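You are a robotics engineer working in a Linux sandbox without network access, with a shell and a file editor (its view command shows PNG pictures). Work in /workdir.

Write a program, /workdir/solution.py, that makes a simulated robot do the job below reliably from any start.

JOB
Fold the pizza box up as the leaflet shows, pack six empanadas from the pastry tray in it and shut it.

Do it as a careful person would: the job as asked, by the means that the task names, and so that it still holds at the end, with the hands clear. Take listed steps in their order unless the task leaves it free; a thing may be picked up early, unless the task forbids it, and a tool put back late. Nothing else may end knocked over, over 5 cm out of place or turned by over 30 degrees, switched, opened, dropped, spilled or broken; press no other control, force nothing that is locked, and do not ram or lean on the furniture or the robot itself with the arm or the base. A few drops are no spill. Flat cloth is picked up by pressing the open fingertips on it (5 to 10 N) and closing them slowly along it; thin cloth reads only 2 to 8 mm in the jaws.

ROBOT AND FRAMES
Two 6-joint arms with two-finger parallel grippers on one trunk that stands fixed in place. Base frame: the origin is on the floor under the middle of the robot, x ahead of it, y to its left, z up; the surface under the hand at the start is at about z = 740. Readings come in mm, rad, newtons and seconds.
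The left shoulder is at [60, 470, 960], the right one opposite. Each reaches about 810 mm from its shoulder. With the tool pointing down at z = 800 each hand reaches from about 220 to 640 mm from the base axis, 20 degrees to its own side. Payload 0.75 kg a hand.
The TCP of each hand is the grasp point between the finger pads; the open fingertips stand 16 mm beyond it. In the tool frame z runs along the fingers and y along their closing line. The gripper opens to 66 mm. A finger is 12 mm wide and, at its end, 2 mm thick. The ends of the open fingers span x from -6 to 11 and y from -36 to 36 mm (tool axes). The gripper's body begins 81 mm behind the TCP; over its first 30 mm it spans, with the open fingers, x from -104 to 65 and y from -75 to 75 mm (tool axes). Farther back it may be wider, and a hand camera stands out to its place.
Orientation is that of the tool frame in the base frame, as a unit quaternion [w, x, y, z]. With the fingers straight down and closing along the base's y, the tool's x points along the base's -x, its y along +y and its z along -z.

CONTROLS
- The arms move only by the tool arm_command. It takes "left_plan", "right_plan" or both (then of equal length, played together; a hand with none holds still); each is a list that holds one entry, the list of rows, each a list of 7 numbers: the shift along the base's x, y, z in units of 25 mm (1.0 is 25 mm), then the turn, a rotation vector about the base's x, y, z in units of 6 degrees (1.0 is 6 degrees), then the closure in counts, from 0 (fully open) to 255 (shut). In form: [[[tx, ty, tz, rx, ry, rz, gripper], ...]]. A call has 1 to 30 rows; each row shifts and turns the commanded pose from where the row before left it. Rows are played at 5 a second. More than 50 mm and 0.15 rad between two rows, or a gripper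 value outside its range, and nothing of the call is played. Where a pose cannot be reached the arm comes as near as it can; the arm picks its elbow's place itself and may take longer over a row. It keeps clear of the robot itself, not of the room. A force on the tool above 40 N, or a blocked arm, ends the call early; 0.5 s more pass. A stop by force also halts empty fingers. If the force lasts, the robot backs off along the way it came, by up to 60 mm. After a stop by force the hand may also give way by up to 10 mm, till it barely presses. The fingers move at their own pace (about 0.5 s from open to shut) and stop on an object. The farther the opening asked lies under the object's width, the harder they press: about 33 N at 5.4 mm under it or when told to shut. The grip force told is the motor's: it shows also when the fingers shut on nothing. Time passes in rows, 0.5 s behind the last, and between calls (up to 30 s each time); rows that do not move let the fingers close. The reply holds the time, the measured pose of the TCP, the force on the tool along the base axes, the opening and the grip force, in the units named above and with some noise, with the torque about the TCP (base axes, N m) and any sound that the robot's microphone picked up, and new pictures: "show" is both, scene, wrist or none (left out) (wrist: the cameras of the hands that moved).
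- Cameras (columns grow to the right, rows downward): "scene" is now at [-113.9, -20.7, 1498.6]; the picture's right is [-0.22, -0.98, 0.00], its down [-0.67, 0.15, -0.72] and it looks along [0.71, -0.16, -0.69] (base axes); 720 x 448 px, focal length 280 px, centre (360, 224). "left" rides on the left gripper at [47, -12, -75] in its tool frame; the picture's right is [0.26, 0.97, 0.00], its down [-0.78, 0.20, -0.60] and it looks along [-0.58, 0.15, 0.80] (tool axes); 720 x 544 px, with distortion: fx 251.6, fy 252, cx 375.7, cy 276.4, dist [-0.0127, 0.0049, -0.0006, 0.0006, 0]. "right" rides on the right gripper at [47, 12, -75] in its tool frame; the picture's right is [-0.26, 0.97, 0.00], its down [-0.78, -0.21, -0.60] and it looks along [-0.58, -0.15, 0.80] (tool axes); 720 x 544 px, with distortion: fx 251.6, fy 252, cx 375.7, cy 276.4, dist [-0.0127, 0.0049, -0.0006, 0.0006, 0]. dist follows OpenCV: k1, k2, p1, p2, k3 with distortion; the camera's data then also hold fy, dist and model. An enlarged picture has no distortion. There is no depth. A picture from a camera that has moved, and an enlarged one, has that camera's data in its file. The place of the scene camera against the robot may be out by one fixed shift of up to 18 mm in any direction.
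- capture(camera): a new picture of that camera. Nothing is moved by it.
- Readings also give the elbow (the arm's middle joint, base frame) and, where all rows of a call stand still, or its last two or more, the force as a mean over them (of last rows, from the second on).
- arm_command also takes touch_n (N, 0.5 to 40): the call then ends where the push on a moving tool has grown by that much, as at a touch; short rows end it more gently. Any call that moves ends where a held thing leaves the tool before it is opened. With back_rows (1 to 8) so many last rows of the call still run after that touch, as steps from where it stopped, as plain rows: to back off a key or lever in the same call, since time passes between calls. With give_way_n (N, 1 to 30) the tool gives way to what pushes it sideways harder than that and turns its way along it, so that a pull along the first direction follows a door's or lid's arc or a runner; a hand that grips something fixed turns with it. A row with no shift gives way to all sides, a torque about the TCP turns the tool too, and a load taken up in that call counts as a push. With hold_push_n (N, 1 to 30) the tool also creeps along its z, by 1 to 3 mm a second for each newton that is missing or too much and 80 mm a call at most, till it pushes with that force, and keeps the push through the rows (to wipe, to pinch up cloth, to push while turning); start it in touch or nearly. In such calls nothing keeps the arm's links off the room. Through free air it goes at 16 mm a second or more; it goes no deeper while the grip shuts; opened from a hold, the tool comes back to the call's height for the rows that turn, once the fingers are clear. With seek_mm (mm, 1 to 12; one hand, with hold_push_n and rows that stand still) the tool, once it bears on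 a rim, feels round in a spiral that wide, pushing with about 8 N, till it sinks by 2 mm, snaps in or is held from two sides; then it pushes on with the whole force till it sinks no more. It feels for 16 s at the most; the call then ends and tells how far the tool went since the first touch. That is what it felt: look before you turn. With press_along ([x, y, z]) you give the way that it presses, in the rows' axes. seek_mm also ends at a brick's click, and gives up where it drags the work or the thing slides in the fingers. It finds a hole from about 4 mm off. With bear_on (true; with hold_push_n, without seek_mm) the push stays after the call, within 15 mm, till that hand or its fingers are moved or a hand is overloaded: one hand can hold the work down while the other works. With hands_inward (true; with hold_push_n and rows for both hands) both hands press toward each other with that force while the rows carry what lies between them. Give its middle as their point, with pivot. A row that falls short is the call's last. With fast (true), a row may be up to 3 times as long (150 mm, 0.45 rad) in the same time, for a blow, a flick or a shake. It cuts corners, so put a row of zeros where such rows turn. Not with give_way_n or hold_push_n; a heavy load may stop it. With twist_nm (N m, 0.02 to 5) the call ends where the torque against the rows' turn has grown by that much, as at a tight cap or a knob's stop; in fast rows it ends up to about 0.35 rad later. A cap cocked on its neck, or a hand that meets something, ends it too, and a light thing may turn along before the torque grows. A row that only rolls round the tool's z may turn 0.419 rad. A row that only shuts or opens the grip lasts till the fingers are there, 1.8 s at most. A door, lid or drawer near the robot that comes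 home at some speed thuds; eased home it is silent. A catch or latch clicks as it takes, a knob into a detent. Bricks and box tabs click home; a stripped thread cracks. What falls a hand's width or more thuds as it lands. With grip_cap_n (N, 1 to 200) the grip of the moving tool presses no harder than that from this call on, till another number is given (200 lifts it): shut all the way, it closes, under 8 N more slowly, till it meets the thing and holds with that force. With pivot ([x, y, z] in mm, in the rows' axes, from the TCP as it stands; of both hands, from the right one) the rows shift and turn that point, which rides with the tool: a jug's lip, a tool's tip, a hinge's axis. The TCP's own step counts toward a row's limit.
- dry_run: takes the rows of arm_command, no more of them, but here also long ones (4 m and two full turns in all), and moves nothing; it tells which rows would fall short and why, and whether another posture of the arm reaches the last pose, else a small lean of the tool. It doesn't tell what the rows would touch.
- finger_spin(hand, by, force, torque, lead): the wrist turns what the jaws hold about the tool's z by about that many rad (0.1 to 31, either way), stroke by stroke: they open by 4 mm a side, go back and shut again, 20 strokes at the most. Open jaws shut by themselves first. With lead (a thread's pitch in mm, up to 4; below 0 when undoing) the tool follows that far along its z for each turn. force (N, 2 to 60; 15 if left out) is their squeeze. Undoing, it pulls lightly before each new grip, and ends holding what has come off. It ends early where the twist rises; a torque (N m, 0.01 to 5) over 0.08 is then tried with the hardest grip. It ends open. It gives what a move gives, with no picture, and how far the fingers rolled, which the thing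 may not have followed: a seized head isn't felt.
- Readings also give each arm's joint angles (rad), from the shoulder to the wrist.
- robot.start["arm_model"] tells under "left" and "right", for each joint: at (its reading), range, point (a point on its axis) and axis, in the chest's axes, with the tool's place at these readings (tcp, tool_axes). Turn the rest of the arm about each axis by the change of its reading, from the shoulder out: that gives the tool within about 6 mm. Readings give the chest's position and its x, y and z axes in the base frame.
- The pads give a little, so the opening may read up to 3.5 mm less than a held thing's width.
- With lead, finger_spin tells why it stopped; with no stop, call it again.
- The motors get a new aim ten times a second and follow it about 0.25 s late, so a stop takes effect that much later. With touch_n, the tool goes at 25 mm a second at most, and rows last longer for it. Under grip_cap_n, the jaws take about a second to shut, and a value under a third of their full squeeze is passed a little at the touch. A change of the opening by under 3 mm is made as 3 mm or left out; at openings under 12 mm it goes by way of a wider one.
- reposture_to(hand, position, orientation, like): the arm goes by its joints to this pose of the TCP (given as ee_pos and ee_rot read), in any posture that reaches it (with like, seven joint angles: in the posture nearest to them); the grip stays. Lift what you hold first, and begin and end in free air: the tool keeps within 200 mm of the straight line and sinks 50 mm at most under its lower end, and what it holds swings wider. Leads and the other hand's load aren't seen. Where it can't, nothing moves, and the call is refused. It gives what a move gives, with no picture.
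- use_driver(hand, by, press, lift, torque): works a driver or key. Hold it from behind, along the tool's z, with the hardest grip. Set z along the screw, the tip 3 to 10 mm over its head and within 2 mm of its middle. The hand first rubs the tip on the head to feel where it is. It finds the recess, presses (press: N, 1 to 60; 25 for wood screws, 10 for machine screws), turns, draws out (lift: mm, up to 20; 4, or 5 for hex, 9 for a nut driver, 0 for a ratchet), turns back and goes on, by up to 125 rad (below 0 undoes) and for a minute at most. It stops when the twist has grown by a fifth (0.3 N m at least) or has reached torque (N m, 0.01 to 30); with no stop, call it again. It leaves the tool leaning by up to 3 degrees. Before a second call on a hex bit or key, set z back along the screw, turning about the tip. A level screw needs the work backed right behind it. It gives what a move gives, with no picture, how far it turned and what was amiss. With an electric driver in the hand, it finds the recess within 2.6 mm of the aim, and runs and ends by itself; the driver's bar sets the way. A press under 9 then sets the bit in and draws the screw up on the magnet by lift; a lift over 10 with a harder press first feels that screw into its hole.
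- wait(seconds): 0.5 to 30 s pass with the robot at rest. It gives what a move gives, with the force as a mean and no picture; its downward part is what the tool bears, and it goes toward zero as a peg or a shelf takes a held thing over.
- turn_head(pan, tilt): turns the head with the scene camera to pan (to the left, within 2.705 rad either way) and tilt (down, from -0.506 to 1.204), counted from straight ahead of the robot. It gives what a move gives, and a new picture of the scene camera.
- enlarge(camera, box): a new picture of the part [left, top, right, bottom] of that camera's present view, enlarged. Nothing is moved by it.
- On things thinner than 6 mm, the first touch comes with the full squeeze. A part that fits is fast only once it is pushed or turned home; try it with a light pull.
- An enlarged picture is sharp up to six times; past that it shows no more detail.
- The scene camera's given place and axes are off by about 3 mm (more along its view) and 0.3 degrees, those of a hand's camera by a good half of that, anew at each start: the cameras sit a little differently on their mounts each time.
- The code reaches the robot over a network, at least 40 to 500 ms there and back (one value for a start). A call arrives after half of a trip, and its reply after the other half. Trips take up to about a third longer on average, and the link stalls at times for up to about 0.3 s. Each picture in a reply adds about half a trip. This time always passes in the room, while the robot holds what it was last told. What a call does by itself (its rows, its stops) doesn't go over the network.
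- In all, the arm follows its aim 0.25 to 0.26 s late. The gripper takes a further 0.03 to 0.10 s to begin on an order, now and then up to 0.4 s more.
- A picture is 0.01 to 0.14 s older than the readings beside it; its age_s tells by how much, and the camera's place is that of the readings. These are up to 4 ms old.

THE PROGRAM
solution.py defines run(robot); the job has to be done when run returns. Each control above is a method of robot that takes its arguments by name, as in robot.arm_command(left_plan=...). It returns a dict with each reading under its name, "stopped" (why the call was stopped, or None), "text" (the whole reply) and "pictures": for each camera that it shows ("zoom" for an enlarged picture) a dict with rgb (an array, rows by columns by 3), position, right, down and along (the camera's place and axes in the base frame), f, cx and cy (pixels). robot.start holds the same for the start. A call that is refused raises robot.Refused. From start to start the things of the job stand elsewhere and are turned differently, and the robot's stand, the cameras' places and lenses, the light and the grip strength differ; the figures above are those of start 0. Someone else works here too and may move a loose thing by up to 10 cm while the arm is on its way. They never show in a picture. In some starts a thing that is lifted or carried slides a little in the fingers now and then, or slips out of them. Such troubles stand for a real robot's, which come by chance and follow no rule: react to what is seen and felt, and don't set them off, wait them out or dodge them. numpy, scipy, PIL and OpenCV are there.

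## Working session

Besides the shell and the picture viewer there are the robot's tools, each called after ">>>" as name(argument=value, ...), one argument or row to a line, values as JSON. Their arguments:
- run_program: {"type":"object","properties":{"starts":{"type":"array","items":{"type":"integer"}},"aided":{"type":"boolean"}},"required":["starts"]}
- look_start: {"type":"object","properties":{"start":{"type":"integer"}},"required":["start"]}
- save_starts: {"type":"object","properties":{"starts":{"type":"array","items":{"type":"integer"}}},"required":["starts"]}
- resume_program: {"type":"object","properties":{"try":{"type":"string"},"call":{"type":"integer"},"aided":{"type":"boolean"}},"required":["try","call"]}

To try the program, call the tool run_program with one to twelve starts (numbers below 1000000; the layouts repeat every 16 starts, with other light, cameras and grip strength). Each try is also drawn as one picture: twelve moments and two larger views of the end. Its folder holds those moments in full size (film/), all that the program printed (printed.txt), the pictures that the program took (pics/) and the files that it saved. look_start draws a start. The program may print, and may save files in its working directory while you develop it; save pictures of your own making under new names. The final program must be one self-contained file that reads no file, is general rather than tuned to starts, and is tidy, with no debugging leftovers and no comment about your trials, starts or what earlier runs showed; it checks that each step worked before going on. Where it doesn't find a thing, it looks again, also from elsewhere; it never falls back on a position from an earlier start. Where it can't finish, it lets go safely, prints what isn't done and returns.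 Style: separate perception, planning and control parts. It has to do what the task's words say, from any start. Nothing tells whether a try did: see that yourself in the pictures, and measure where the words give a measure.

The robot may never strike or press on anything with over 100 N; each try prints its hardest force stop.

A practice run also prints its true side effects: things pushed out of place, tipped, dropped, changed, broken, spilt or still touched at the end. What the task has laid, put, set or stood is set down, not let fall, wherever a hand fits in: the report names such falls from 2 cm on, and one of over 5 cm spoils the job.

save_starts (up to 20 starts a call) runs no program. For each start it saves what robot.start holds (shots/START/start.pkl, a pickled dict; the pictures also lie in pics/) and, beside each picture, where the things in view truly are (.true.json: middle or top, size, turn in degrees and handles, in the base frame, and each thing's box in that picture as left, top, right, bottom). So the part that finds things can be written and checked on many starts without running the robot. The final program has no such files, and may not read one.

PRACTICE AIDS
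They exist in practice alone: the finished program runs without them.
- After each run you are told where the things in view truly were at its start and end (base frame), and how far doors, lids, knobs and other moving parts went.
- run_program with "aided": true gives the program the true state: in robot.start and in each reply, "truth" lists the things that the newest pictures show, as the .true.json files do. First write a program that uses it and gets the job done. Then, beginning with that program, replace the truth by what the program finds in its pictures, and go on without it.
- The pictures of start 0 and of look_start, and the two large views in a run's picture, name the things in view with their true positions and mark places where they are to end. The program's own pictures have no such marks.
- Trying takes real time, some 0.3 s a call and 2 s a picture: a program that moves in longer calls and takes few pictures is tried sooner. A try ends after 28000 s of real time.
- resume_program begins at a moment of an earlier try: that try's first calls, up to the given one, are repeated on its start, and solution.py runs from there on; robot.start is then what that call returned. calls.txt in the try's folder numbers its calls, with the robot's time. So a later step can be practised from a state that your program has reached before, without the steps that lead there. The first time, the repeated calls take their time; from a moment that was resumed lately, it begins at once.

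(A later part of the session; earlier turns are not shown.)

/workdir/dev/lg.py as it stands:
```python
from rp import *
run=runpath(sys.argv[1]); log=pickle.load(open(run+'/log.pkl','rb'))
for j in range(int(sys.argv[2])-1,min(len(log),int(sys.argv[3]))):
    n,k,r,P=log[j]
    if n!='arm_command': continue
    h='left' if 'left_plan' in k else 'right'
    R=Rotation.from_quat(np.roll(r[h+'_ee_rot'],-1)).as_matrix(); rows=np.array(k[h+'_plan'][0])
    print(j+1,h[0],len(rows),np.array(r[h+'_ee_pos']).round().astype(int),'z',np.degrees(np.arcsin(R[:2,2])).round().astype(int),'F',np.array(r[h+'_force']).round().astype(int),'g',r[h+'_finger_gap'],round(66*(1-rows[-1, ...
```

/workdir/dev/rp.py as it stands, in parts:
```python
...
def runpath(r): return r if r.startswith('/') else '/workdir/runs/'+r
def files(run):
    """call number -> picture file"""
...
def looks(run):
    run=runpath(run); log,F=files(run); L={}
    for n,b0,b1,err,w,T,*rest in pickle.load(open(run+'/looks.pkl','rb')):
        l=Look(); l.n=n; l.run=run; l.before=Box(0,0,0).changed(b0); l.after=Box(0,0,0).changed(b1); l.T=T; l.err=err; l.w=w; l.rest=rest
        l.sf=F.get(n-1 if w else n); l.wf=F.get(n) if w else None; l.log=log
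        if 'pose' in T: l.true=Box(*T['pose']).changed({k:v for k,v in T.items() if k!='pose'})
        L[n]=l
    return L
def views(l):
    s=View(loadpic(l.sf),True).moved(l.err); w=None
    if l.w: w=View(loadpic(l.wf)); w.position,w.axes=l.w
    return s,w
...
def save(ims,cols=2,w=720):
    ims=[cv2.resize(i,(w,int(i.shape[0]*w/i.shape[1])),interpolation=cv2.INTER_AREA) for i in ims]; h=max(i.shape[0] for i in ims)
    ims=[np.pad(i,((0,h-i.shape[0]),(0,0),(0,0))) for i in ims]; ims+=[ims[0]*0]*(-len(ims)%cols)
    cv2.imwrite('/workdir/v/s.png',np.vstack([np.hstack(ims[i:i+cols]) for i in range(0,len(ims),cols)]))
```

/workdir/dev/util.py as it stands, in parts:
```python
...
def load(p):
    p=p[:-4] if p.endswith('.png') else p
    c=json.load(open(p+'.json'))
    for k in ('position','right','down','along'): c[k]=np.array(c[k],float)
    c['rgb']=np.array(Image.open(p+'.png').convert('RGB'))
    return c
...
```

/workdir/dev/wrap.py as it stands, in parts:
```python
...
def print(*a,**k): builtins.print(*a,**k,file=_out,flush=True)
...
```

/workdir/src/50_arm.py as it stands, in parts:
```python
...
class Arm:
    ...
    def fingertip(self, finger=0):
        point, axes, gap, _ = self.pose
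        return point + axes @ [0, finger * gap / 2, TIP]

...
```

```bash
cd /workdir && for s in 64 65 66 67 68 69 72 73 74 75; do echo $s $(grep '^CK8' runs/106_start$s/out.txt | cut -d' ' -f8-); done; grep -A45 '^CK3' runs/106_start71/out.txt | cut -c1-220
```

```text
64 bw=88 fbe=99 ffe=90 fs=91 fw=94 f=86 fw=90 iw=96 l=94 nbe=104 nfe=90 ns=91 nw=97 wt=83 [ 420.3 -210.7 2.3]
65 bw=88 fbe=99 ffe=90 fs=90 fw=91 f=86 fw=89 iw=94 l=94 nbe=90 nfe=90 ns=91 nw=96 wt=86 [ 406. -206. -1.]
66 bw=88 fbe=99 ffe=90 fs=90 fw=96 f=86 fw=90 iw=97 l=94 nbe=90 nfe=90 ns=89 nw=97 wt=82 [ 413. -210. -1.5]
67 bw=88 fbe=98 ffe=90 fs=89 fw=95 f=86 fw=90 iw=98 l=94 nbe=90 nfe=90 ns=89 nw=96 wt=81 [ 426. -200. 5.7]
68 bw=88 fbe=100 ffe=90 fs=90 fw=98 f=86 fw=90 iw=95 l=94 nbe=106 nfe=90 ns=90 nw=97 wt=84 [ 405.7 -206.3 5.4]
69 bw=88 fbe=99 ffe=90 fs=90 fw=93 f=86 fw=90 iw=97 l=94 nbe=102 nfe=90 ns=90 nw=96 wt=82 [ 396.7 -216. 0.8]
72 bw=88 fbe=99 ffe=90 fs=89 fw=95 f=86 fw=90 iw=96 l=94 nbe=99 nfe=90 ns=89 nw=95 wt=83 [ 416. -189.7 -4.1]
73 bw=88 fbe=98 ffe=90 fs=90 fw=97 f=86 fw=90 iw=96 l=94 nbe=98 nfe=90 ns=90 nw=97 wt=83 [ 415.3 -213. 4.9]
74 bw=88 fbe=100 ffe=90 fs=89 fw=96 f=86 fw=90 iw=96 l=94 nbe=100 nfe=90 ns=90 nw=98 wt=84 [ 408.3 -213.7 0.8]
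75 bw=88 fbe=100 ffe=90 fs=89 fw=97 f=86 fw=90 iw=97 l=94 nbe=91 nfe=90 ns=90 nw=97 wt=82 [ 417.7 -199.7 -1.3]
CK3 call 389 t 901 real 1358 fbe=90 ffe=87 fs=83 iw=1 nbe=90 nfe=87 ns=84 wt=63 [ 407.1 -255.2    0.9]
== folding the front wall up and over and locking its tabs
  look#394 407,-257,1 e[ 0.1 -2.3 -0.1] s0.76 w0.65 [-1.4 -0.4 -2. ] fw=0/0 
  stroke front wall aim 91 sq 10 full False
  look#405 407,-258,1 e[ 0.1 -2.1 -0.1] s0.75 w0.60 [ 0.  -0.6 -0.9] fw=23/22 
  stroke front wall aim 91 sq 11 full False
  look#416 406,-266,1 e[-0.  -2.2  0.1] s0.67 w0.53 [ 0.4  0.4 -0.4] fw=40/39 
  stroke front wall aim 91 sq 10 full True
  look#427 405,-269,1 e[ 0.1 -2.4  0.1] s0.73 w0.54 [-0.5 -0.3  2. ] fw=52/52 
  look#431 404,-269,1 e[ 0.  -2.5  0.2] s0.75 w0.59 [ 2.7  0.5 -5.1]  
  look#440 405,-267,1 e[-0.3 -2.5  0.1] s0.66 w0.70 [ 0.1  1.  -0.1] wt=62/60 
  BLOCKED the front wall has sprung back ['attempt:1811', 'g:2123', 'raise_front:1732']
  look#450 467,-370,-0 e[61.2 -2.2  1.9] s0.15   
  look#458 465,-247,-5 e[217.6 546.1  -3.4] s0.00   
  look#459 465,-259,-5 e[217.6 534.1  -3.4] s0.00   
  look#460 524,-350,1 e[276.4 442.5   2.6] s0.04  fw=66/54 wt=72/88 iw=0/4 fs=80/86 ns=90/84 WRONG
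  look#461 469,-187,1 e[221.6 606.1   2.6] s0.00  fw=90/54 wt=90/88 iw=90/4 fs=83/86 ns=80/84 WRONG
  look#462 474,-402,-1 e[226.  390.4   1.1] s0.02  fw=66/54 wt=72/88 iw=0/4 fs=90/86 ns=90/84 WRONG
FAILED Failure('the box cannot be made out') ['fold_front:1818', 'insist:2133', 'insist:1588', 'a:2131', 'attempt:1807', 'front_is_up:1796', 'look:1507'] bw=-4 fbe=90 ffe=86 fs=86 fw=54 iw=4 l=-3 nbe=90 nfe=86 ns=84 wt=8
END real 1625 cpu 82
```

```bash
cd /workdir && grep -B12 -A40 '^CK3' runs/106_start70/out.txt | cut -c1-200
```

```text
  placed front wall in 6
  look#389 404,-269,0 e[ 3.  -0.8  0. ] s0.76   
  look#392 404,-269,0 e[ 3.  -1.  -0.1] s0.74   
  look#396 404,-269,1 e[ 3.  -1.  -0.1] s0.75   
  look#400 404,-269,0 e[ 3.  -0.9 -0.1] s0.77   
  look#403 404,-269,0 e[ 2.9 -0.9 -0.2] s0.77   
  look#406 404,-269,0 e[ 2.9 -0.9 -0.1] s0.78   
  look#409 404,-269,1 e[ 3.  -0.8  0. ] s0.77   
  learn 3 [0.5, 0.6, 1.1]
  learn 7 [0.3, 0.6, 0.3, 0.4, 1.5, 0.7, 0.6]
  learn 7 [0.3, 0.5, 0.4, 0.4, 1.4, 0.7, 0.6]
  cal left 7 [-0.9 -0.2 -0.1  3.6 -2.2  3.8  0.   0.   0.1  0.  -0.1  0. ] [-2.1  2.7  1.8 -0.2  0.3 -2.2]
CK3 call 410 t 964 real 1429 fbe=90 ffe=87 fs=82 iw=23 nbe=91 nfe=87 ns=88 wt=43 [ 400.8 -267.9    0.5]
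== folding the front wall up and over and locking its tabs
  look#415 404,-269,0 e[ 3.  -0.9 -0.1] s0.75 w0.68 [-2.  -0.7 -0.1] fw=-0/0 
  stroke front wall aim 91 sq 10 full False
  look#426 401,-307,-0 e[ 3.1 -0.8 -0.1] s0.76 w0.48 [ 0.5  0.3 -0.4] fw=-0/-0 
  look#428 401,-307,0 e[ 3.3 -0.8 -0.1] s0.74   
  look#432 409,-276,-1 e[ 3.4 -0.6 -0.2] s0.72   
  placed front wall in 6
  look#435 409,-277,-1 e[ 3.2 -0.6 -0. ] s0.72 w0.68 [-1.2 -0.7  0.5] fw=1/2 
  stroke front wall aim 91 sq 11 full False
  look#446 404,-305,-1 e[ 2.8 -0.9 -0.1] s0.72 w0.49 [ 0.3 -0.6 -1.3] fw=0/-0 
  look#448 404,-305,-1 e[ 2.9 -1.  -0.1] s0.75   
  look#452 408,-279,-2 e[ 2.8 -0.8 -0. ] s0.72   
  placed front wall in 6
  look#455 408,-279,-2 e[ 2.8 -0.8  0.1] s0.74 w0.61 [-1.4 -0.5 -0.2] fw=1/2 
  stroke front wall aim 91 sq 10 full False
  look#466 401,-308,-2 e[ 3.  -0.9 -0. ] s0.75 w0.56 [ 0.3 -0.7 -1.1] fw=0/-0 
  look#468 401,-308,-2 e[ 3.1 -0.8 -0.1] s0.76   
  look#472 407,-277,-3 e[ 3.  -1.2  0. ] s0.71   
  look#474 407,-277,-3 e[ 2.9 -1.2 -0. ] s0.71   
  look#478 429,-280,-1 e[24.6 -4.3  1.8] s0.76   
  look#480 429,-280,-1 e[ 3.  -0.9 -0.2] s0.73   
  look#484 409,-277,-3 e[ 3.  -1.2 -0.1] s0.69   
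  look#486 409,-277,-3 e[ 3.  -1.3 -0.1] s0.72   
  look#490 426,-280,-0 e[20.2 -4.3  3.2] s0.75   
  look#492 426,-280,-0 e[ 3.1 -0.9 -0.3] s0.73   
  look#496 407,-278,-2 e[ 2.9 -1.  -0.1] s0.71   
  placed front wall in 30
  look#499 407,-278,-2 e[ 2.9 -0.9 -0.1] s0.76 w0.68 [-2.1 -0.7  0.7] fw=1/2 
  stroke front wall aim 91 sq 12 full False
  look#510 401,-306,-2 e[ 2.8 -0.9 -0.1] s0.74 w0.52 [ 0.5 -1.  -1.5] fw=0/-0 
  look#512 401,-306,-2 e[ 2.9 -0.7 -0.1] s0.73   
  look#516 409,-276,-3 e[ 2.9 -1.3 -0. ] s0.73   
  placed front wall in 6
  look#519 409,-276,-3 e[ 3.  -1.3  0. ] s0.75 w0.68 [-2.  -0.4  1.2] fw=1/2 
  stroke front wall aim 91 sq 9 full False
  look#530 402,-312,-3 e[ 3.2 -0.8  0.1] s0.74 w0.49 [ 1.2 -0.4 -1.6] fw=0/-0 
  look#532 402,-312,-3 e[ 3.  -0.8  0. ] s0.76   
  look#536 405,-280,-4 e[ 3.1 -1.  -0. ] s0.72   
  look#538 405,-280,-4 e[ 3.  -1.1 -0.1] s0.73   
  look#542 425,-282,-0 e[23.  -3.4  3.3] s0.74   
```

```bash
cd /workdir && grep -A45 '^CK2' runs/106_start70/out.txt | grep -v "^  look#[0-9]* [-0-9,]* e\[.*\] s[.0-9]*   $" | cut -c1-200; cd dev; python3 lg.py 106_start71 428 458
```

```text
CK2 call 301 t 710 real 1086 fbe=91 ffe=88 fs=82 nbe=91 nfe=87 ns=88 [ 365.  -364.6   -3. ]
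== creasing the front wall's top
  tray [356.5  40.9] -84.0 room 595.0
  placed wall top in 13
  look#319 395,-328,-1 e[ 3.2 -0.9 -0. ] s0.80 w0.79 [1.  0.3 0.8] wt=1/-0 
  stroke wall top aim 110 sq 10 full False
  look#330 395,-332,-0 e[ 3.5 -1.  -0. ] s0.77 w0.77 [0.4 0.1 0.6] wt=4/5 
  stroke wall top aim 110 sq 11 full False
  look#341 394,-339,0 e[ 2.8 -0.8 -0.1] s0.79 w0.76 [0.5 0.5 0.5] wt=16/9 
  stroke wall top aim 110 sq 10 full False
  look#352 394,-347,1 e[ 3.1 -1.  -0. ] s0.78 w0.74 [-0.3 -0.4  0.9] wt=27/12 WRONG
  stroke wall top aim 110 sq 12 full False
  look#363 394,-347,1 e[ 3.4 -0.9  0.2] s0.78 w0.63 [-1.3 -0.1 -0. ] wt=54/34 WRONG
  stroke wall top aim 110 sq 9 full True
  look#374 394,-348,1 e[ 3. -1.  0.] s0.78 w0.63 [-0.2 -0.5 -0.3] wt=63/43 WRONG
  placed front wall in 6
  learn 3 [0.5, 0.6, 1.1]
  learn 7 [0.3, 0.6, 0.3, 0.4, 1.5, 0.7, 0.6]
  learn 7 [0.3, 0.5, 0.4, 0.4, 1.4, 0.7, 0.6]
  cal left 7 [-0.9 -0.2 -0.1  3.6 -2.2  3.8  0.   0.   0.1  0.  -0.1  0. ] [-2.1  2.7  1.8 -0.2  0.3 -2.2]
CK3 call 410 t 964 real 1429 fbe=90 ffe=87 fs=82 iw=23 nbe=91 nfe=87 ns=88 wt=43 [ 400.8 -267.9    0.5]
== folding the front wall up and over and locking its tabs
  look#415 404,-269,0 e[ 3.  -0.9 -0.1] s0.75 w0.68 [-2.  -0.7 -0.1] fw=-0/0 
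  stroke front wall aim 91 sq 10 full False
  look#426 401,-307,-0 e[ 3.1 -0.8 -0.1] s0.76 w0.48 [ 0.5  0.3 -0.4] fw=-0/-0 
  placed front wall in 6
  look#435 409,-277,-1 e[ 3.2 -0.6 -0. ] s0.72 w0.68 [-1.2 -0.7  0.5] fw=1/2 
  stroke front wall aim 91 sq 11 full False
  look#446 404,-305,-1 e[ 2.8 -0.9 -0.1] s0.72 w0.49 [ 0.3 -0.6 -1.3] fw=0/-0 
428 r 3 [ 440 -151  854] z [-2  1] F [ 7  5 -2] g 65.9 66 f 0  
429 l 11 [347 -28 888] z [ 12 -36] F [ 3 -5 -2] g 0.0 0 f 23  
432 r 2 [ 436 -148  859] z [-1  1] F [-1 -1 -3] g 65.9 66 f 0  
433 r 6 [ 434 -151  777] z [-1  1] F [2 1 2] g 65.9 66 f 0  
434 r 7 [ 433 -153  759] z [-1  0] F [-5 -2 14] g 65.9 66 f 0  
435 r 7 [ 434 -154  759] z [-2  0] F [ 2  3 23] g 61.1 61 f 1  
436 r 13 [ 437 -170  768] z [ 0 21] F [ 0  2 24] g 43.7 43 f 0  
437 r 9 [ 441 -180  777] z [ 1 45] F [-2 -1 24] g 54.0 55 f 0  
438 l 8 [ 350 -158  854] z [ 11 -37] F [-4  8  0] g 0.0 0 f 23  
441 l 3 [ 348 -156  824] z [ 11 -37] F [-1  0  2] g 0.0 0 f 23  
442 l 9 [ 348 -153  808] z [ 11 -37] F [ 7 -8 18] g 0.0 0 f 23  
443 r 8 [ 444 -239  820] z [ 2 46] F [ 4  1 -4] g 65.9 66 f 0  
444 l 6 [ 350 -157  816] z [ 11 -37] F [ 3 -6 -2] g 13.9 14 f 0  
445 l 4 [ 338 -120  859] z [ 11 -37] F [ 4 -7 -1] g 14.1 14 f 0  
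446 l 2 [ 338 -121  874] z [ 11 -37] F [ 0  0 -3] g 14.1 14 f 0  
447 r 4 [ 444 -240  822] z [ 2 46] F [ 4  1 -4] g 65.9 66 f 0  
448 r 4 [ 444 -279  865] z [ 1 46] F [ 4  2 -5] g 65.9 66 f 0  
449 r 2 [ 444 -280  872] z [ 1 46] F [-1  0 -4] g 65.9 66 f 1  
451 r 2 [ 444 -280  875] z [ 1 46] F [ 0  0 -4] g 65.9 66 f 0  
452 r 30 [ 308 -695  991] z [4 5] F [ 0  0 -4] g 65.9 66 f 0  
453 r 3 [ 283 -714 1000] z [2 2] F [ 1  0 -5] g 65.9 66 f 0  
454 l 2 [ 338 -122  877] z [ 11 -37] F [ 3 -7 -2] g 14.1 14 f 0  
455 l 30 [496 253 954] z [ 17 -14] F [ 5 -2 -1] g 65.9 66 f 0  
456 l 30 [337 536 988] z [ 5 -2] F [4 0 0] g 65.9 66 f 0  
457 l 9 [268 564 984] z [ 1 -2] F [4 1 0] g 65.9 66 f 0  
```

```bash
cd /workdir/dev && python3 - <<'E'
from rp import *
L=looks('106_start71')
ims=[]
for n in (440,450):
    l=L[n]; s,w=views(l); ims.append(cv2.imread(l.sf))
    if w: ims.append(cv2.imread(l.wf))
L=looks('106_start70')
for n in (415,):
    l=L[n]; ims.append(cv2.imread(l.wf))
save(ims,2,640)
E
```

```text
(no output)
```

View /workdir/v/s.png

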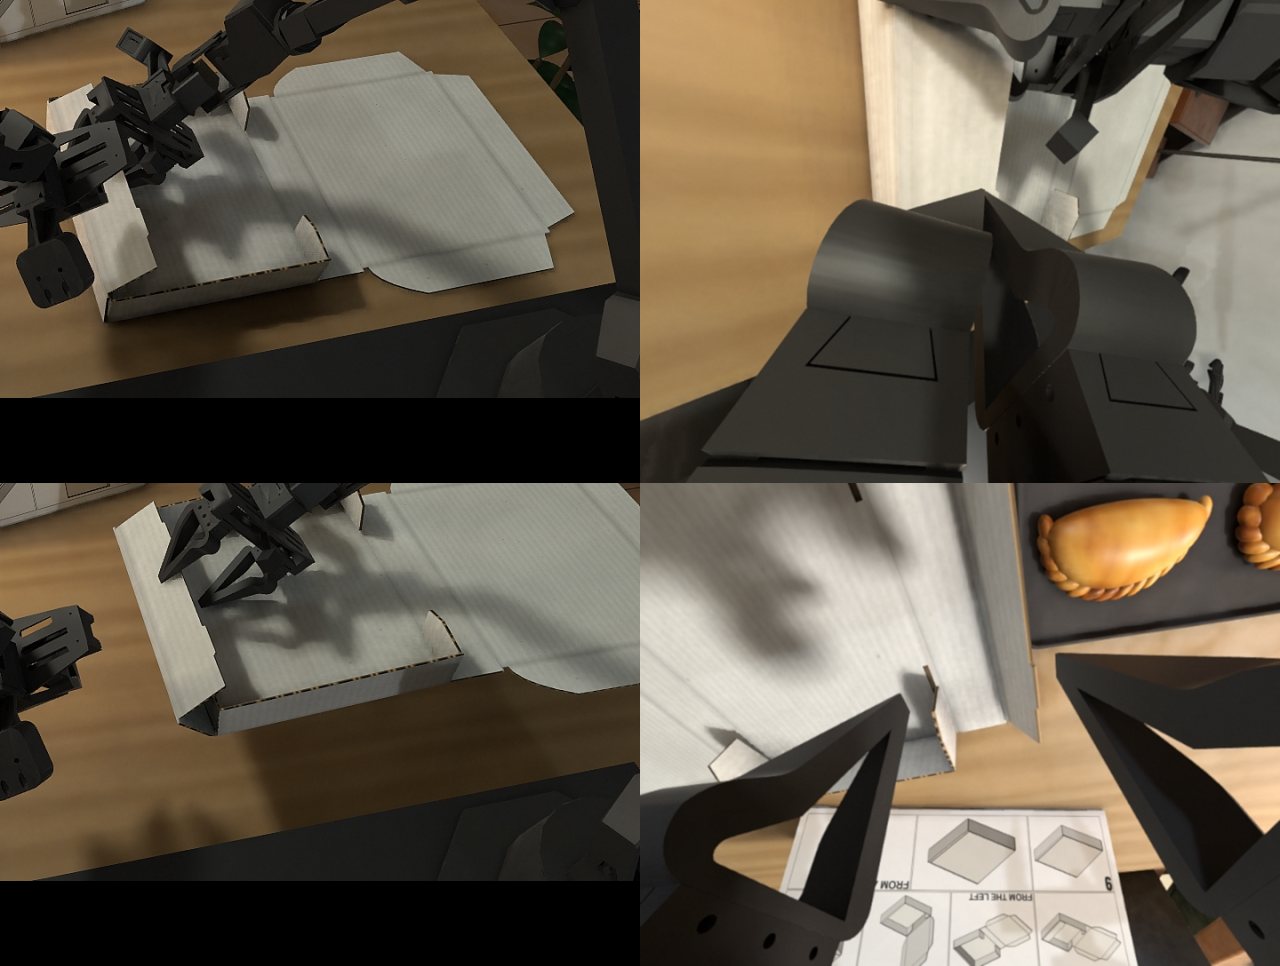

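```bash
cd /workdir/dev && cat > q4.py <<'E'
from rp import *
run=runpath(sys.argv[1]); log,F=files(run)
job,T=pickle.load(open(run+'/ck3.pkl','rb'))
for j in range(int(sys.argv[2]),int(sys.argv[3])+1):
    n,k,r,P=log[j-1]
    out=[j,n[:7]]
    if 'right_ee_pos' in r:
        for h in ('right','left'):
            a=job[h]; a.link.readings=r
            out+= [h[0],*( [a.fingertip(1).round(), a.fingertip(-1).round()] if h=='right' else [a.fingertip().round()]),np.round(r[h+'_force'])]
    tr={t['name'][10:]:t for t in r.get('truth',[])}
    for nm in ('front wall','wall top','inner wall'):
        if nm in tr: out+=[tr[nm]['now']]
    if 'inner wall' in tr: out+=[tr['inner wall']['pivot']]
    print(*out)
E
python3 q4.py 106_start71 434 451; python3 - <<'E'
from rp import *
L=looks('106_start71')
a=cv2.imread(L[450].sf); b=cv2.imread(L[440].sf); print(a.shape)
save([cv2.resize(b[30:300,20:320],None,fx=3,fy=3,interpolation=cv2.INTER_CUBIC),cv2.resize(a[0:270,90:390],None,fx=3,fy=3,interpolation=cv2.INTER_CUBIC)],2,700)
E
```

```text
434 arm_com r [ 431. -122.  744.] [ 432. -188.  746.] [-5. -2. 14.] l [347. -43. 872.] [ 2. -5. -2.] 52.1 61.0 1.4 [404.0, -127.0, 786.0]
435 arm_com r [ 432. -125.  745.] [ 432. -186.  746.] [ 2.  3. 23.] l [347. -43. 872.] [ 3. -4. -2.] 51.9 61.0 1.4 [404.0, -126.0, 786.0]
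436 arm_com r [ 432. -144.  761.] [ 433. -186.  747.] [ 0.  2. 24.] l [347. -43. 872.] [ 3. -5. -2.] 88.4 61.0 1.4 [405.0, -157.0, 794.0]
437 arm_com r [ 433. -147.  785.] [ 433. -186.  747.] [-2. -1. 24.] l [347. -43. 872.] [ 3. -5. -2.] 90.5 60.2 1.4 [405.0, -159.0, 794.0]
438 arm_com r [ 433. -148.  785.] [ 433. -186.  747.] [-2.  0. 25.] l [ 351. -173.  839.] [-4.  8.  0.] 90.5 60.2 1.4 [405.0, -159.0, 794.0]
439 enlarge 90.5 60.2 1.4 [405.0, -159.0, 794.0]
440 capture 90.5 60.2 1.4 [405.0, -159.0, 794.0]
441 arm_com r [ 433. -148.  785.] [ 433. -186.  747.] [-2.  0. 24.] l [ 348. -171.  809.] [-1. -0.  2.] 90.5 60.2 1.4 [405.0, -159.0, 794.0]
442 arm_com r [ 433. -147.  785.] [ 433. -186.  747.] [-1.  0. 23.] l [ 347. -168.  793.] [ 7. -8. 18.] 90.3 94.4 1.5 [405.0, -160.0, 790.0]
443 arm_com r [ 437. -203.  832.] [ 437. -249.  785.] [ 4.  1. -4.] l [ 334. -152.  743.] [1. 1. 8.] 46.8 95.3 4.6 [411.0, -179.0, 802.0]
444 arm_com r [ 436. -204.  831.] [ 437. -251.  785.] [ 5.  1. -4.] l [ 350. -172.  801.] [ 3. -6. -2.] 48.4 92.6 4.3 [411.0, -184.0, 811.0]
445 arm_com r [ 436. -204.  831.] [ 437. -251.  785.] [ 4.  2. -4.] l [ 338. -135.  844.] [ 4. -7. -1.] 48.4 92.6 4.3 [411.0, -184.0, 811.0]
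446 arm_com r [ 436. -204.  831.] [ 437. -251.  785.] [ 4.  1. -4.] l [ 338. -136.  859.] [-0.  0. -3.] 48.4 92.6 4.3 [411.0, -184.0, 811.0]
447 arm_com r [ 437. -204.  834.] [ 437. -251.  787.] [ 4.  1. -4.] l [ 338. -136.  859.] [-0. -1. -3.] 48.4 92.6 4.3 [411.0, -184.0, 813.0]
448 arm_com r [ 437. -244.  876.] [ 437. -290.  829.] [ 4.  2. -5.] l [ 338. -136.  859.] [-1.  1. -3.] 48.4 92.6 4.3 [411.0, -224.0, 855.0]
449 arm_com r [ 437. -245.  883.] [ 437. -291.  837.] [-1.  0. -4.] l [ 338. -136.  859.] [ 0. -0. -3.] 48.4 92.6 4.3 [411.0, -224.0, 862.0]
450 enlarge 48.4 92.6 4.3 [411.0, -224.0, 862.0]
451 arm_com r [ 437. -245.  886.] [ 437. -291.  839.] [-0.  0. -4.] l [ 338. -136.  859.] [-0.  0. -2.] 48.4 92.6 4.3 [412.0, -224.0, 865.0]
(448, 720, 3)
```

View /workdir/v/s.png

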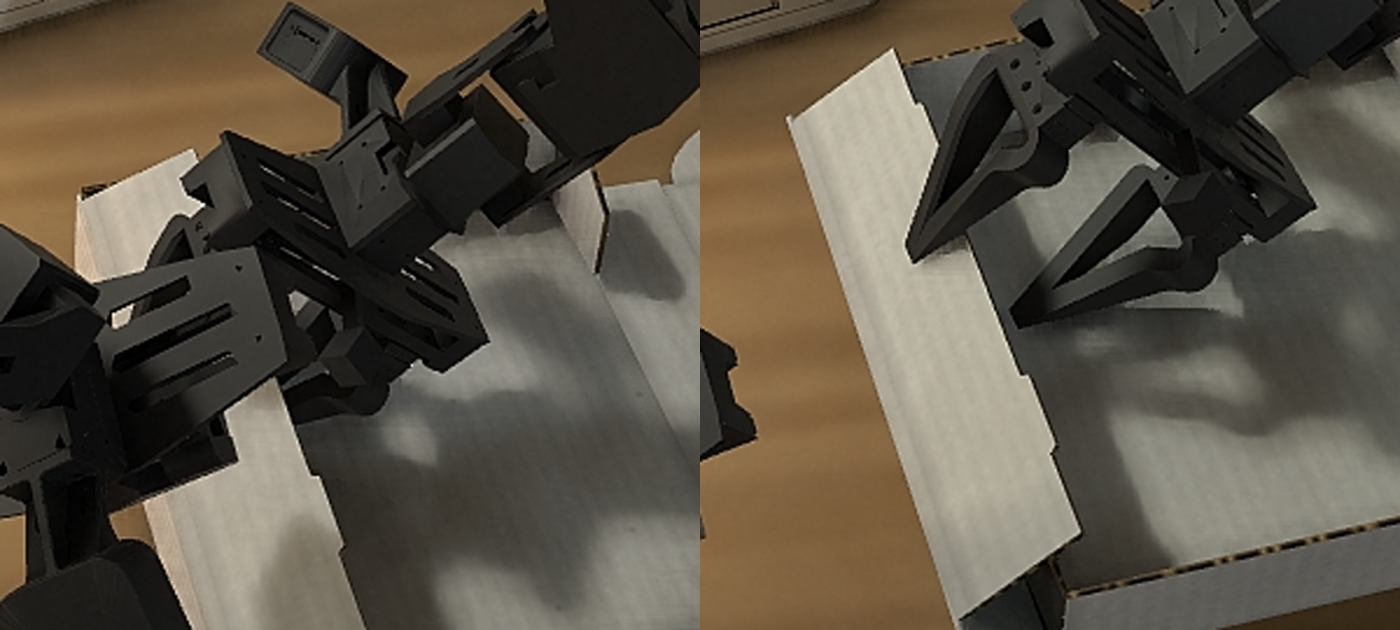

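```bash
cd /workdir/dev && cat > q5.py <<'E'
from rp import *
import os
for run in sorted(os.listdir('/workdir/runs')):
    if run[:3] not in sys.argv[1:] or not os.path.exists(f'/workdir/runs/{run}/ck3.pkl'): continue
    p=runpath(run); log=pickle.load(open(p+'/log.pkl','rb')); job,T=pickle.load(open(p+'/ck3.pkl','rb'))
    Ls=pickle.load(open(p+'/looks.pkl','rb'))
    for n,b0,b1,err,w,T,folds,*_ in Ls:
        if w and len(folds)==1 and list(folds[0])==['wall top'] and b0['front wall']==90:
            out=[run[:3]+run[9:]]
            for j in (n+2,n+3):
                nm,k,r,P=log[j-1]
                if 'left_force' not in r: continue
                a=job['left']; a.link.readings=r
                tr={t['name'][10:]:t for t in r.get('truth',[])}
                try:
                    c=np.array(tr['front wall']['pivot']) if 'front wall' in tr else None
                    pv=np.array(tr['inner wall']['pivot']); e=np.r_[b1['x'],b1['y'],0]-np.r_[T['pose'][:2],0]
                    out+=['|',(a.fingertip()-e-pv).round(1),np.round(r['left_force']),[tr[x]['now'] for x in ('front wall','wall top','inner wall') if x in tr],pv[1]]
                except KeyError: out+=['?']
            out+=['wt0',T['wall top'],'ears',T['near front ear']]
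            print(*out)
E
python3 q5.py 094 100 106
```

```text
09434 | [-54.5  -8.4   1.1] [  6. -11.  20.] [86.3, 96.5, 2.4] -163.0 | [-54.6  -8.3   0.9] [ 5. -6. 23.] [86.1, 96.4, 5.0] -163.0 wt0 60.2 ears 93.8
09435 | [-52.2  -9.4   3.6] [ 7. -6. 26.] [91.5, 56.9, 9.9] -163.0 | [-53.1  -8.1  -1. ] [ 4. -1. 19.] [87.8, 97.8, 10.5] -161.0 wt0 55.7 ears 99.4
09436 | [-56.5  -4.8   3.8] [  6. -10.  19.] [89.7, 91.0, 1.8] -164.0 | [-73.2  29.4 -52.8] [2. 1. 9.] [39.4, 98.9, 5.2] -181.0 wt0 58.9 ears 98.4
09438 | [-55.1  -8.2   1.3] [ 1.  2. 20.] [89.2, 93.8, 6.6] -173.0 | [-69.8  30.2 -78.5] [ 2.  3. 12.] [38.5, 66.5, 6.1] -195.0 wt0 58.5 ears 97.9
09438 | [-54.1  -2.8   1.7] [ 8. -8. 18.] [89.8, 89.6, 4.8] -168.0 | [-54.5  -3.2   0.9] [ 3. -1. 21.] [89.3, 96.1, 5.5] -167.0 wt0 60.0 ears 97.9
09440 | [-52.6  -8.1   2.4] [ 8. -9. 21.] [89.9, 65.9, 27.6] -166.0 | [-52.9  -7.6  -0.4] [ 5. -1. 22.] [86.9, 88.0, 29.9] -164.0 wt0 42.1 ears 96.4
09441 | [-56.7  -8.3   1.6] [ 5. -7. 22.] [87.4, 96.5, 2.5] -165.0 | [-56.9  -8.3   1.4] [ 4. -4. 24.] [87.5, 96.5, 4.3] -165.0 wt0 57.3 ears 97.3
09442 | [-56.   -6.3   2.6] [ 6. -9. 19.] [90.4, 89.1, 1.1] -163.0 | [-56.   -5.8   2.6] [ 4. -2. 22.] [89.6, 96.1, 1.1] -163.0 wt0 58.5 ears 100.1
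09443 | [-57.2  -6.2   2.4] [ 6. -8. 19.] [89.6, 89.2, 9.1] -159.0 | [-57.4  -5.9   1.4] [ 3. -1. 22.] [88.5, 96.0, 10.5] -158.0 wt0 53.4 ears 97.5
09444 | [-54.4  -6.5  -0.3] [  9. -12.  18.] [87.8, 96.2, 11.9] -160.0 | [-54.5  -6.4  -0.7] [ 6. -3. 23.] [87.6, 97.8, 13.3] -160.0 wt0 55.7 ears 95.6
09446 | [-53.7  -7.7   2.9] [ 5. -8. 22.] [86.1, 96.5, 2.9] -155.0 | [-53.8  -7.7   2.7] [ 6. -4. 24.] [86.2, 96.3, 5.9] -155.0 wt0 59.3 ears 97.8
09447 | [-54.7  -6.1   2.6] [ 6. -8. 19.] [88.3, 91.9, 1.1] -155.0 | [-54.8  -5.4   1.4] [ 4. -1. 24.] [87.8, 96.6, 2.0] -155.0 wt0 59.0 ears 98.7
10049 | [-55.5  -6.5   1.6] [ 7. -9. 19.] [90.6, 95.6, 1.6] -164.0 | [-55.6  -6.4   1.4] [ 4. -3. 25.] [90.4, 96.1, 1.6] -164.0 wt0 58.7 ears 100.9
10050 | [-57.   -7.9  -1.2] [  6. -12.  18.] [88.8, 96.7, 5.0] -159.0 | [-57.2  -7.7  -1.4] [ 5. -6. 21.] [88.7, 97.3, 7.2] -159.0 wt0 58.3 ears 97.9
10051 | [-56.5  -8.6  -0.6] [ 5. -8. 17.] [90.3, 95.2, 9.8] -160.0 | [-56.5  -8.3  -0.8] [ 5. -3. 21.] [90.2, 95.8, 11.3] -160.0 wt0 55.6 ears 99.0
10051 | [-56.2  -8.7  -2.2] [  9. -11.  18.] [90.3, 79.2, 50.4] -147.0 | [-56.4  -8.8  -1.5] [ 6. -2. 21.] [88.6, 93.8, 48.2] -146.0 wt0 51.5 ears 93.6
10052 | [-56.5  -5.6   5.4] [ 5. -5. 24.] [91.7, 64.2, 11.0] -163.0 | [-56.8  -5.3   2.3] [ 3.  2. 22.] [88.4, 93.8, 13.6] -161.0 wt0 53.8 ears 102.6
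10053 | [-55.2  -7.5   1.2] [ 5. -6. 21.] [89.4, 95.7, 2.8] -176.0 | [-55.2  -7.5   1.2] [ 4. -2. 22.] [89.4, 95.9, 2.8] -176.0 wt0 57.9 ears 97.5
10054 | [-56.7  -9.8  -1.1] [ 2.  4. 19.] [89.0, 96.4, 12.0] -173.0 | [-56.8  -9.6  -1.4] [ 1.  6. 19.] [89.1, 96.9, 12.8] -173.0 wt0 55.0 ears 96.1
10057 | [-55.   -9.    1.1] [ 3. -3. 17.] [87.6, 96.0, 1.8] -155.0 | [-55.   -8.8   0.9] [ 1.  3. 23.] [87.3, 96.5, 3.2] -155.0 wt0 58.4 ears 98.6
10059 | [-56.4  -6.4   1.7] [ 4. -5. 17.] [90.5, 95.6, 2.4] -170.0 | [-56.5  -6.4   1.6] [ 2.  2. 22.] [90.3, 96.1, 2.5] -170.0 wt0 58.3 ears 99.3
10060 | [-58.1  -8.8   1.5] [  8. -12.  16.] [90.7, 86.7, 8.2] -166.0 | [-58.4  -8.6  -0.7] [ 5. -4. 20.] [89.6, 97.7, 12.1] -165.0 wt0 52.1 ears 99.5
10061 | [-57.7  -8.8   1.4] [  8. -12.  16.] [88.5, 95.7, 2.1] -164.0 | [-57.8  -8.6   1. ] [ 5. -4. 21.] [88.2, 97.1, 3.6] -164.0 wt0 60.9 ears 97.4
10063 | [-55.2  -6.    1. ] [ 10. -12.  18.] [89.6, 96.3, 1.3] -164.0 | [-55.4  -5.9   0.8] [ 8. -6. 22.] [89.5, 97.1, 2.8] -164.0 wt0 58.2 ears 98.5
10664 | [-56.4  -8.3  -1.3] [ 4. -1. 18.] [88.7, 97.0, 7.0] -162.0 | [-56.6  -7.9  -1.6] [ 3.  1. 20.] [88.6, 97.6, 8.9] -162.0 wt0 63.2 ears 94.5
10665 | [-57.6  -6.9   0.7] [  7. -12.  17.] [90.6, 96.7, 1.9] -166.0 | [-57.7  -6.2  -0.3] [ 5. -5. 19.] [90.1, 97.8, 4.6] -166.0 wt0 62.4 ears 95.5
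10666 | [-58.   -7.   -0.8] [  7. -11.  18.] [89.0, 97.6, 6.0] -161.0 | [-58.   -6.9  -1. ] [ 5. -5. 19.] [89.0, 97.9, 7.6] -161.0 wt0 65.5 ears 93.7
10667 | [-55.6  -8.3  -1.5] [  9. -12.  16.] [89.1, 85.9, 25.4] -156.0 | [-55.7  -8.8  -1.7] [ 1.  6. 22.] [87.5, 96.8, 19.6] -154.0 wt0 47.2 ears 92.4
10667 | [-55.9  -9.9  -2.6] [ 5. -4. 19.] [90.0, 72.1, 43.9] -148.0 | [-56.3  -9.8  -2.6] [ 4.  1. 23.] [88.3, 80.9, 37.7] -147.0 wt0 47.8 ears 91.0
10668 | [-57.4  -7.9  -0.8] [  7. -13.  18.] [89.9, 97.3, 9.0] -168.0 | [-57.6  -7.9  -1.1] [  7. -10.  20.] [89.9, 98.3, 10.5] -168.0 wt0 58.6 ears 96.8
10669 | [-55.5  -7.6  -0.5] [ 3. -4. 17.] [89.8, 97.9, 11.9] -168.0 | [-55.6  -7.5  -0.6] [ 2.  0. 20.] [89.7, 98.2, 12.3] -168.0 wt0 60.2 ears 91.2
10671 | [-57.2  -5.3   2.6] [ 7. -8. 18.] [90.3, 94.4, 1.5] -160.0 | [-76.5  29.9 -59.5] [1. 1. 8.] [46.8, 95.3, 4.6] -179.0 wt0 60.2 ears 97.7
10672 | [-54.2  -4.5   3.3] [ 1. 10. 26.] [91.4, 62.5, 7.0] -174.0 | [-54.6  -4.8  -0.3] [ 3.  6. 22.] [89.3, 96.4, 7.5] -173.0 wt0 59.3 ears 99.4
10672 | [-56.5  -5.7   0. ] [ 8. -9. 19.] [91.1, 57.3, 41.8] -166.0 | [-56.5  -6.   -1.6] [ 9. -9. 23.] [87.0, 89.9, 33.5] -163.0 wt0 56.2 ears 99.7
10673 | [-56.6 -10.6  -0. ] [  8. -13.  20.] [87.0, 96.0, 7.9] -161.0 | [-56.6 -10.4  -0.1] [ 3. -2. 20.] [87.0, 96.4, 8.9] -161.0 wt0 60.1 ears 91.6
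10674 | [-59.   -6.4   1.6] [ 6. -8. 16.] [89.7, 96.7, 3.7] -165.0 | [-59.2  -6.3   1. ] [ 5. -3. 19.] [89.5, 97.4, 6.0] -165.0 wt0 60.8 ears 104.8
10675 | [-58.3  -8.6  -0.9] [ 6. -6. 18.] [90.6, 97.6, 15.6] -163.0 | [-58.3  -8.6  -0.9] [ 4.  2. 26.] [90.7, 97.6, 15.3] -163.0 wt0 52.2 ears 97.3
```

```bash
cd /workdir/dev && grep -n "WALL\b.*=\|INNER.*=\|TOP_Y.*=" ../src/20_box.py | head; python3 q4.py 106_start71 395 403 | cut -d'l' -f1,2 | sed 's/ l \[[^]]*\] \[[^]]*\]//'; echo; python3 q4.py 106_start70 416 424 | sed 's/ l \[[^]]*\] \[[^]]*\]//'; python3 q4.py 106_start70 436 444 | sed 's/ l \[[^]]*\] \[[^]]*\]//'; grep -h "^CK3" ../runs/10[06]_*/out.txt | grep -o "iw=[0-9]*\|wt=[0-9]*" | tr '\n' ' '
```

```text
10:WALL, TOP, INNER, LID, SIDE, WING, FLAP = 49.3, 6.6, 47.0, 213.1, 49.5, 40.3, 41.2
11:TOP_Y = WALL_Y + WALL
12:INNER_Y = TOP_Y + TOP
395 arm_com r [438. -61. 843.] [ 438. -127.  846.] [-5. -5.  0.] 0.0 62.9 1.3 [405.0, -92.0, 748.0]
396 arm_com r [441. -73. 758.] [ 442. -138.  761.] [ 6.  6. -3.] 0.0 62.9 1.3 [405.0, -92.0, 748.0]
397 arm_com r [438. -77. 743.] [ 439. -141.  747.] [-2. -4. 14.] 0.0 62.9 1.3 [405.0, -92.0, 748.0]
398 arm_com r [437. -95. 743.] [ 438. -140.  746.] [ 4.  9. 28.] -0.0 80.9 2.0 [404.0, -94.0, 748.0]
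399 arm_com r [ 438. -111.  781.] [ 439. -143.  750.] [-5. -8. 29.] 47.3 88.5 2.0 [405.0, -115.0, 782.0]
400 wait r [ 438. -111.  781.] [ 439. -143.  750.] [-4. -8. 28.] 47.3 88.5 2.0 [405.0, -115.0, 782.0]
401 arm_com r [438. -78. 764.] [ 438. -139.  753.] [-6. -5.  0.] 22.4 63.3 1.5 [406.0, -98.0, 767.0]
402 arm_com r [438. -72. 849.] [ 439. -138.  848.] [ 1.  1. -3.] 22.4 63.3 1.5 [406.0, -98.0, 767.0]
403 arm_com r [439. -74. 844.] [ 440. -139.  844.] [-5. -6. -1.] 22.4 63.3 1.5 [406.0, -98.0, 767.0]

416 arm_com r [437. -71. 840.] [ 437. -137.  844.] [-5. -5. -0.] 0.0 42.7 22.6 [399.0, -102.0, 746.0]
417 arm_com r [439. -83. 758.] [ 440. -149.  762.] [ 6.  6. -2.] 0.0 42.7 22.6 [399.0, -102.0, 746.0]
418 arm_com r [440. -82. 755.] [ 441. -146.  757.] [ -7. -10.  32.] 0.0 42.7 22.6 [399.0, -102.0, 746.0]
419 arm_com r [ 435. -101.  755.] [ 435. -142.  756.] [ 4. 10. 28.] 0.7 43.4 22.8 [399.0, -115.0, 747.0]
420 arm_com r [ 432. -124.  767.] [ 432. -146.  746.] [ 2.  0. 15.] -0.0 65.5 31.9 [398.0, -141.0, 748.0]
421 wait r [ 432. -124.  767.] [ 432. -146.  746.] [ 2.  0. 16.] -0.0 65.5 31.9 [398.0, -141.0, 748.0]
422 arm_com r [436. -87. 772.] [ 436. -142.  762.] [-4. -4.  2.] -0.0 42.7 22.6 [398.0, -141.0, 746.0]
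423 arm_com r [438. -76. 857.] [ 438. -142.  857.] [-0. -1. -2.] -0.0 42.7 22.6 [398.0, -141.0, 746.0]
424 arm_com r [438. -84. 845.] [ 439. -150.  845.] [ 5.  7. -1.] -0.0 42.7 22.6 [398.0, -141.0, 746.0]
436 arm_com r [447. -80. 841.] [ 447. -146.  845.] [-4. -5. -0.] 2.1 42.7 22.6 [407.0, -110.0, 748.0]
437 arm_com r [447. -93. 758.] [ 447. -159.  761.] [ 5.  5. -3.] 2.1 42.7 22.6 [407.0, -110.0, 748.0]
438 arm_com r [447. -93. 747.] [ 447. -158.  749.] [-6. -6. 22.] 1.2 42.7 22.6 [407.0, -110.0, 747.0]
439 arm_com r [ 444. -108.  747.] [ 443. -155.  748.] [ 5. 13. 24.] 1.1 42.7 22.6 [404.0, -124.0, 747.0]
440 arm_com r [ 442. -130.  770.] [ 441. -153.  746.] [ 3.  4. 17.] -0.0 71.2 34.4 [403.0, -138.0, 748.0]
441 wait r [ 442. -130.  770.] [ 441. -153.  746.] [ 3.  4. 17.] -0.0 71.2 34.4 [403.0, -138.0, 748.0]
442 arm_com r [447. -96. 765.] [ 446. -156.  754.] [-4. -4.  3.] -0.0 42.7 22.5 [402.0, -139.0, 746.0]
443 arm_com r [448. -91. 851.] [ 447. -155.  850.] [-0.  0. -3.] -0.0 42.7 22.5 [402.0, -139.0, 746.0]
444 arm_com r [447. -94. 845.] [ 446. -158.  845.] [ 6.  6. -0.] -0.0 42.7 22.5 [402.0, -139.0, 746.0]
iw=1 wt=65 iw=2 wt=62 iw=7 wt=61 iw=11 wt=58 iw=1 wt=64 iw=8 wt=61 iw=1 wt=64 iw=1 wt=63 iw=7 wt=56 iw=1 wt=66 iw=1 wt=63 iw=2 wt=67 iw=1 wt=66 iw=1 wt=68 iw=18 wt=48 iw=5 wt=62 iw=6 wt=61 iw=23 wt=43 iw=1 wt=63 iw=7 wt=57 iw=1 wt=63 iw=1 wt=63 iw=9 wt=55 
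```

```bash
cd /workdir && grep -A200 '^CK0' runs/106_start72/out.txt | sed '/^CK1/q' | grep -v "^  look#[0-9]* [-0-9,]* e\[.*\] s[.0-9]*   $" | sed 's/ e\[[^]]*\]//; s/ w0.[0-9]* \[[^]]*\]//; s/  stroke //; s/ full / /; s/  look//' | tr '\n' ';' | cut -c1-5000; echo; grep -A60 '^CK3' runs/106_start72/out.txt | sed '/^CK4/q' | grep -v "look#" | cut -c1-200
```

```text
CK0 call 39 t 89 real 124  [ 360.8 -352.7    2. ];== folding the side walls up;  placed far side in 18;#61 418,-341,1 s0.86 fs=-1/0 ;far side aim 145 sq 10 False;#72 418,-340,0 s0.89 fs=-1/0 ;far side aim 145 sq 11 False;#83 417,-340,0 s0.86 fs=-0/0 ;far side aim 145 sq 10 False;#94 416,-339,-0 s0.87 fs=-0/0 ;far side aim 145 sq 12 False;#105 411,-338,-1 s0.86 fs=-0/0 ;far side aim 145 sq 9 False;#116 409,-338,-1 s0.84 fs=1/1 ;far side aim 145 sq 10 False;#127 396,-341,-1 s0.85 fs=16/18 ;far side aim 145 sq 11 False;#138 382,-345,-1 s0.86 fs=28/33 ;  placed far side in 6;#147 415,-339,2 s0.83 fs=30/33 ;far side aim 145 sq 10 False;#158 412,-341,2 s0.80 fs=75/74 ;   stop#163 held fold_over:1643;far side aim 145 sq 12 True;#167 400,-344,4 s0.81 fs=79/78 ;far side aim 151 sq 9 True;#178 396,-347,4 s0.80 fs=86/86 ;  placed near side in 25;#206 444,-341,1 s0.91 ns=0/0 ;   stop#210 right hand): the force on the tool passed its limit at 50 N  fold_over:1639;near side aim 145 sq 10 False;#214 442,-341,1 s0.88 ns=1/0 ;near side aim 145 sq 11 False;#225 446,-341,1 s0.87 ns=0/0 ;near side aim 145 sq 10 False;#236 459,-342,-0 s0.87 ns=0/0 ;near side aim 145 sq 12 False;#247 469,-343,-1 s0.89 ns=0/-0 ;near side aim 145 sq 9 False;#258 472,-341,-1 s0.87 ns=0/0 ;  placed near side in 6;#267 446,-339,-1 s0.88 ns=0/0 ;near side aim 145 sq 10 False;#278 451,-340,-1 s0.86 ns=0/0 ;near side aim 145 sq 11 False;#289 460,-340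,-2 s0.89 ns=0/0 ;near side aim 145 sq 10 False;#300 468,-340,-2 s0.87 ns=0/0 ;near side aim 145 sq 12 False;#311 476,-340,-2 s0.88 ns=0/0 ;  placed near side in 6;#320 445,-339,-2 s0.87 ns=0/0 ;near side aim 145 sq 9 False;#331 448,-339,-3 s0.88 ns=0/0 ;near side aim 145 sq 10 False;#342 454,-341,-3 s0.89 ns=1/0 ;near side aim 145 sq 11 False;#353 459,-341,-3 s0.86 ns=1/1 ;near side aim 145 sq 10 False;#364 465,-340,-3 s0.89 ns=2/3 ;   stop#369 held fold_over:1643;near side aim 145 sq 12 False;#373 479,-340,-4 s0.83 ns=6/7 ;  placed near side in 13;#389 447,-344,-1 s0.83 ns=6/7 ;near side aim 145 sq 9 False;#400 460,-345,-1 s0.85 ns=7/8 ;near side aim 145 sq 10 False;#411 465,-344,-2 s0.77 ns=27/28 ;near side aim 145 sq 11 False;#422 465,-342,-2 s0.79 ns=53/54 ;near side aim 145 sq 10 True;#433 466,-341,-1 s0.80 ns=84/84 ;CK1 call 434 t 953 real 1395 fbe=-5 ffe=-5 fs=85 ns=84 [ 460.8 -336.6   -1.1];

CK3 call 597 t 1327 real 1927 fbe=91 ffe=87 fs=85 iw=7 nbe=91 nfe=86 ns=82 wt=57 [ 400.9 -268.9   -1. ]
== folding the front wall up and over and locking its tabs
  stroke front wall aim 91 sq 10 full False
  stroke front wall aim 91 sq 11 full False
  stroke front wall aim 91 sq 10 full False
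  stroke front wall aim 91 sq 12 full True
  raised fbe=91 ffe=97 fs=92 fw=89 iw=8 nbe=91 nfe=96 ns=91 wt=97 [ 398.3 -278.9   -0.9]
   stop#667 held push_inner_wall:1740
   stop#672 held push_inner_wall:1746
   stop#674 held push_inner_wall:1746
  pushed fbe=91 ffe=90 fs=91 fw=88 iw=57 nbe=91 nfe=96 ns=90 wt=87 [ 404.2 -269.9   -0.6]
  placed front wall in 7
  raised fbe=91 ffe=87 fs=89 fw=87 iw=33 nbe=90 nfe=89 ns=89 wt=91 [ 398.6 -270.6   -0.2]
   stop#743 held push_inner_wall:1740
   !!#769 heard: click, click
  pushed fbe=91 ffe=87 fs=89 fw=90 iw=98 nbe=90 nfe=90 ns=89 wt=80 [ 395.8 -278.6    0.6]
CK4 call 805 t 1754 real 2556 fbe=91 ffe=87 fs=89 fw=90 iw=97 nbe=90 nfe=90 ns=89 wt=82 [ 395.3 -285.4    0.7]
```

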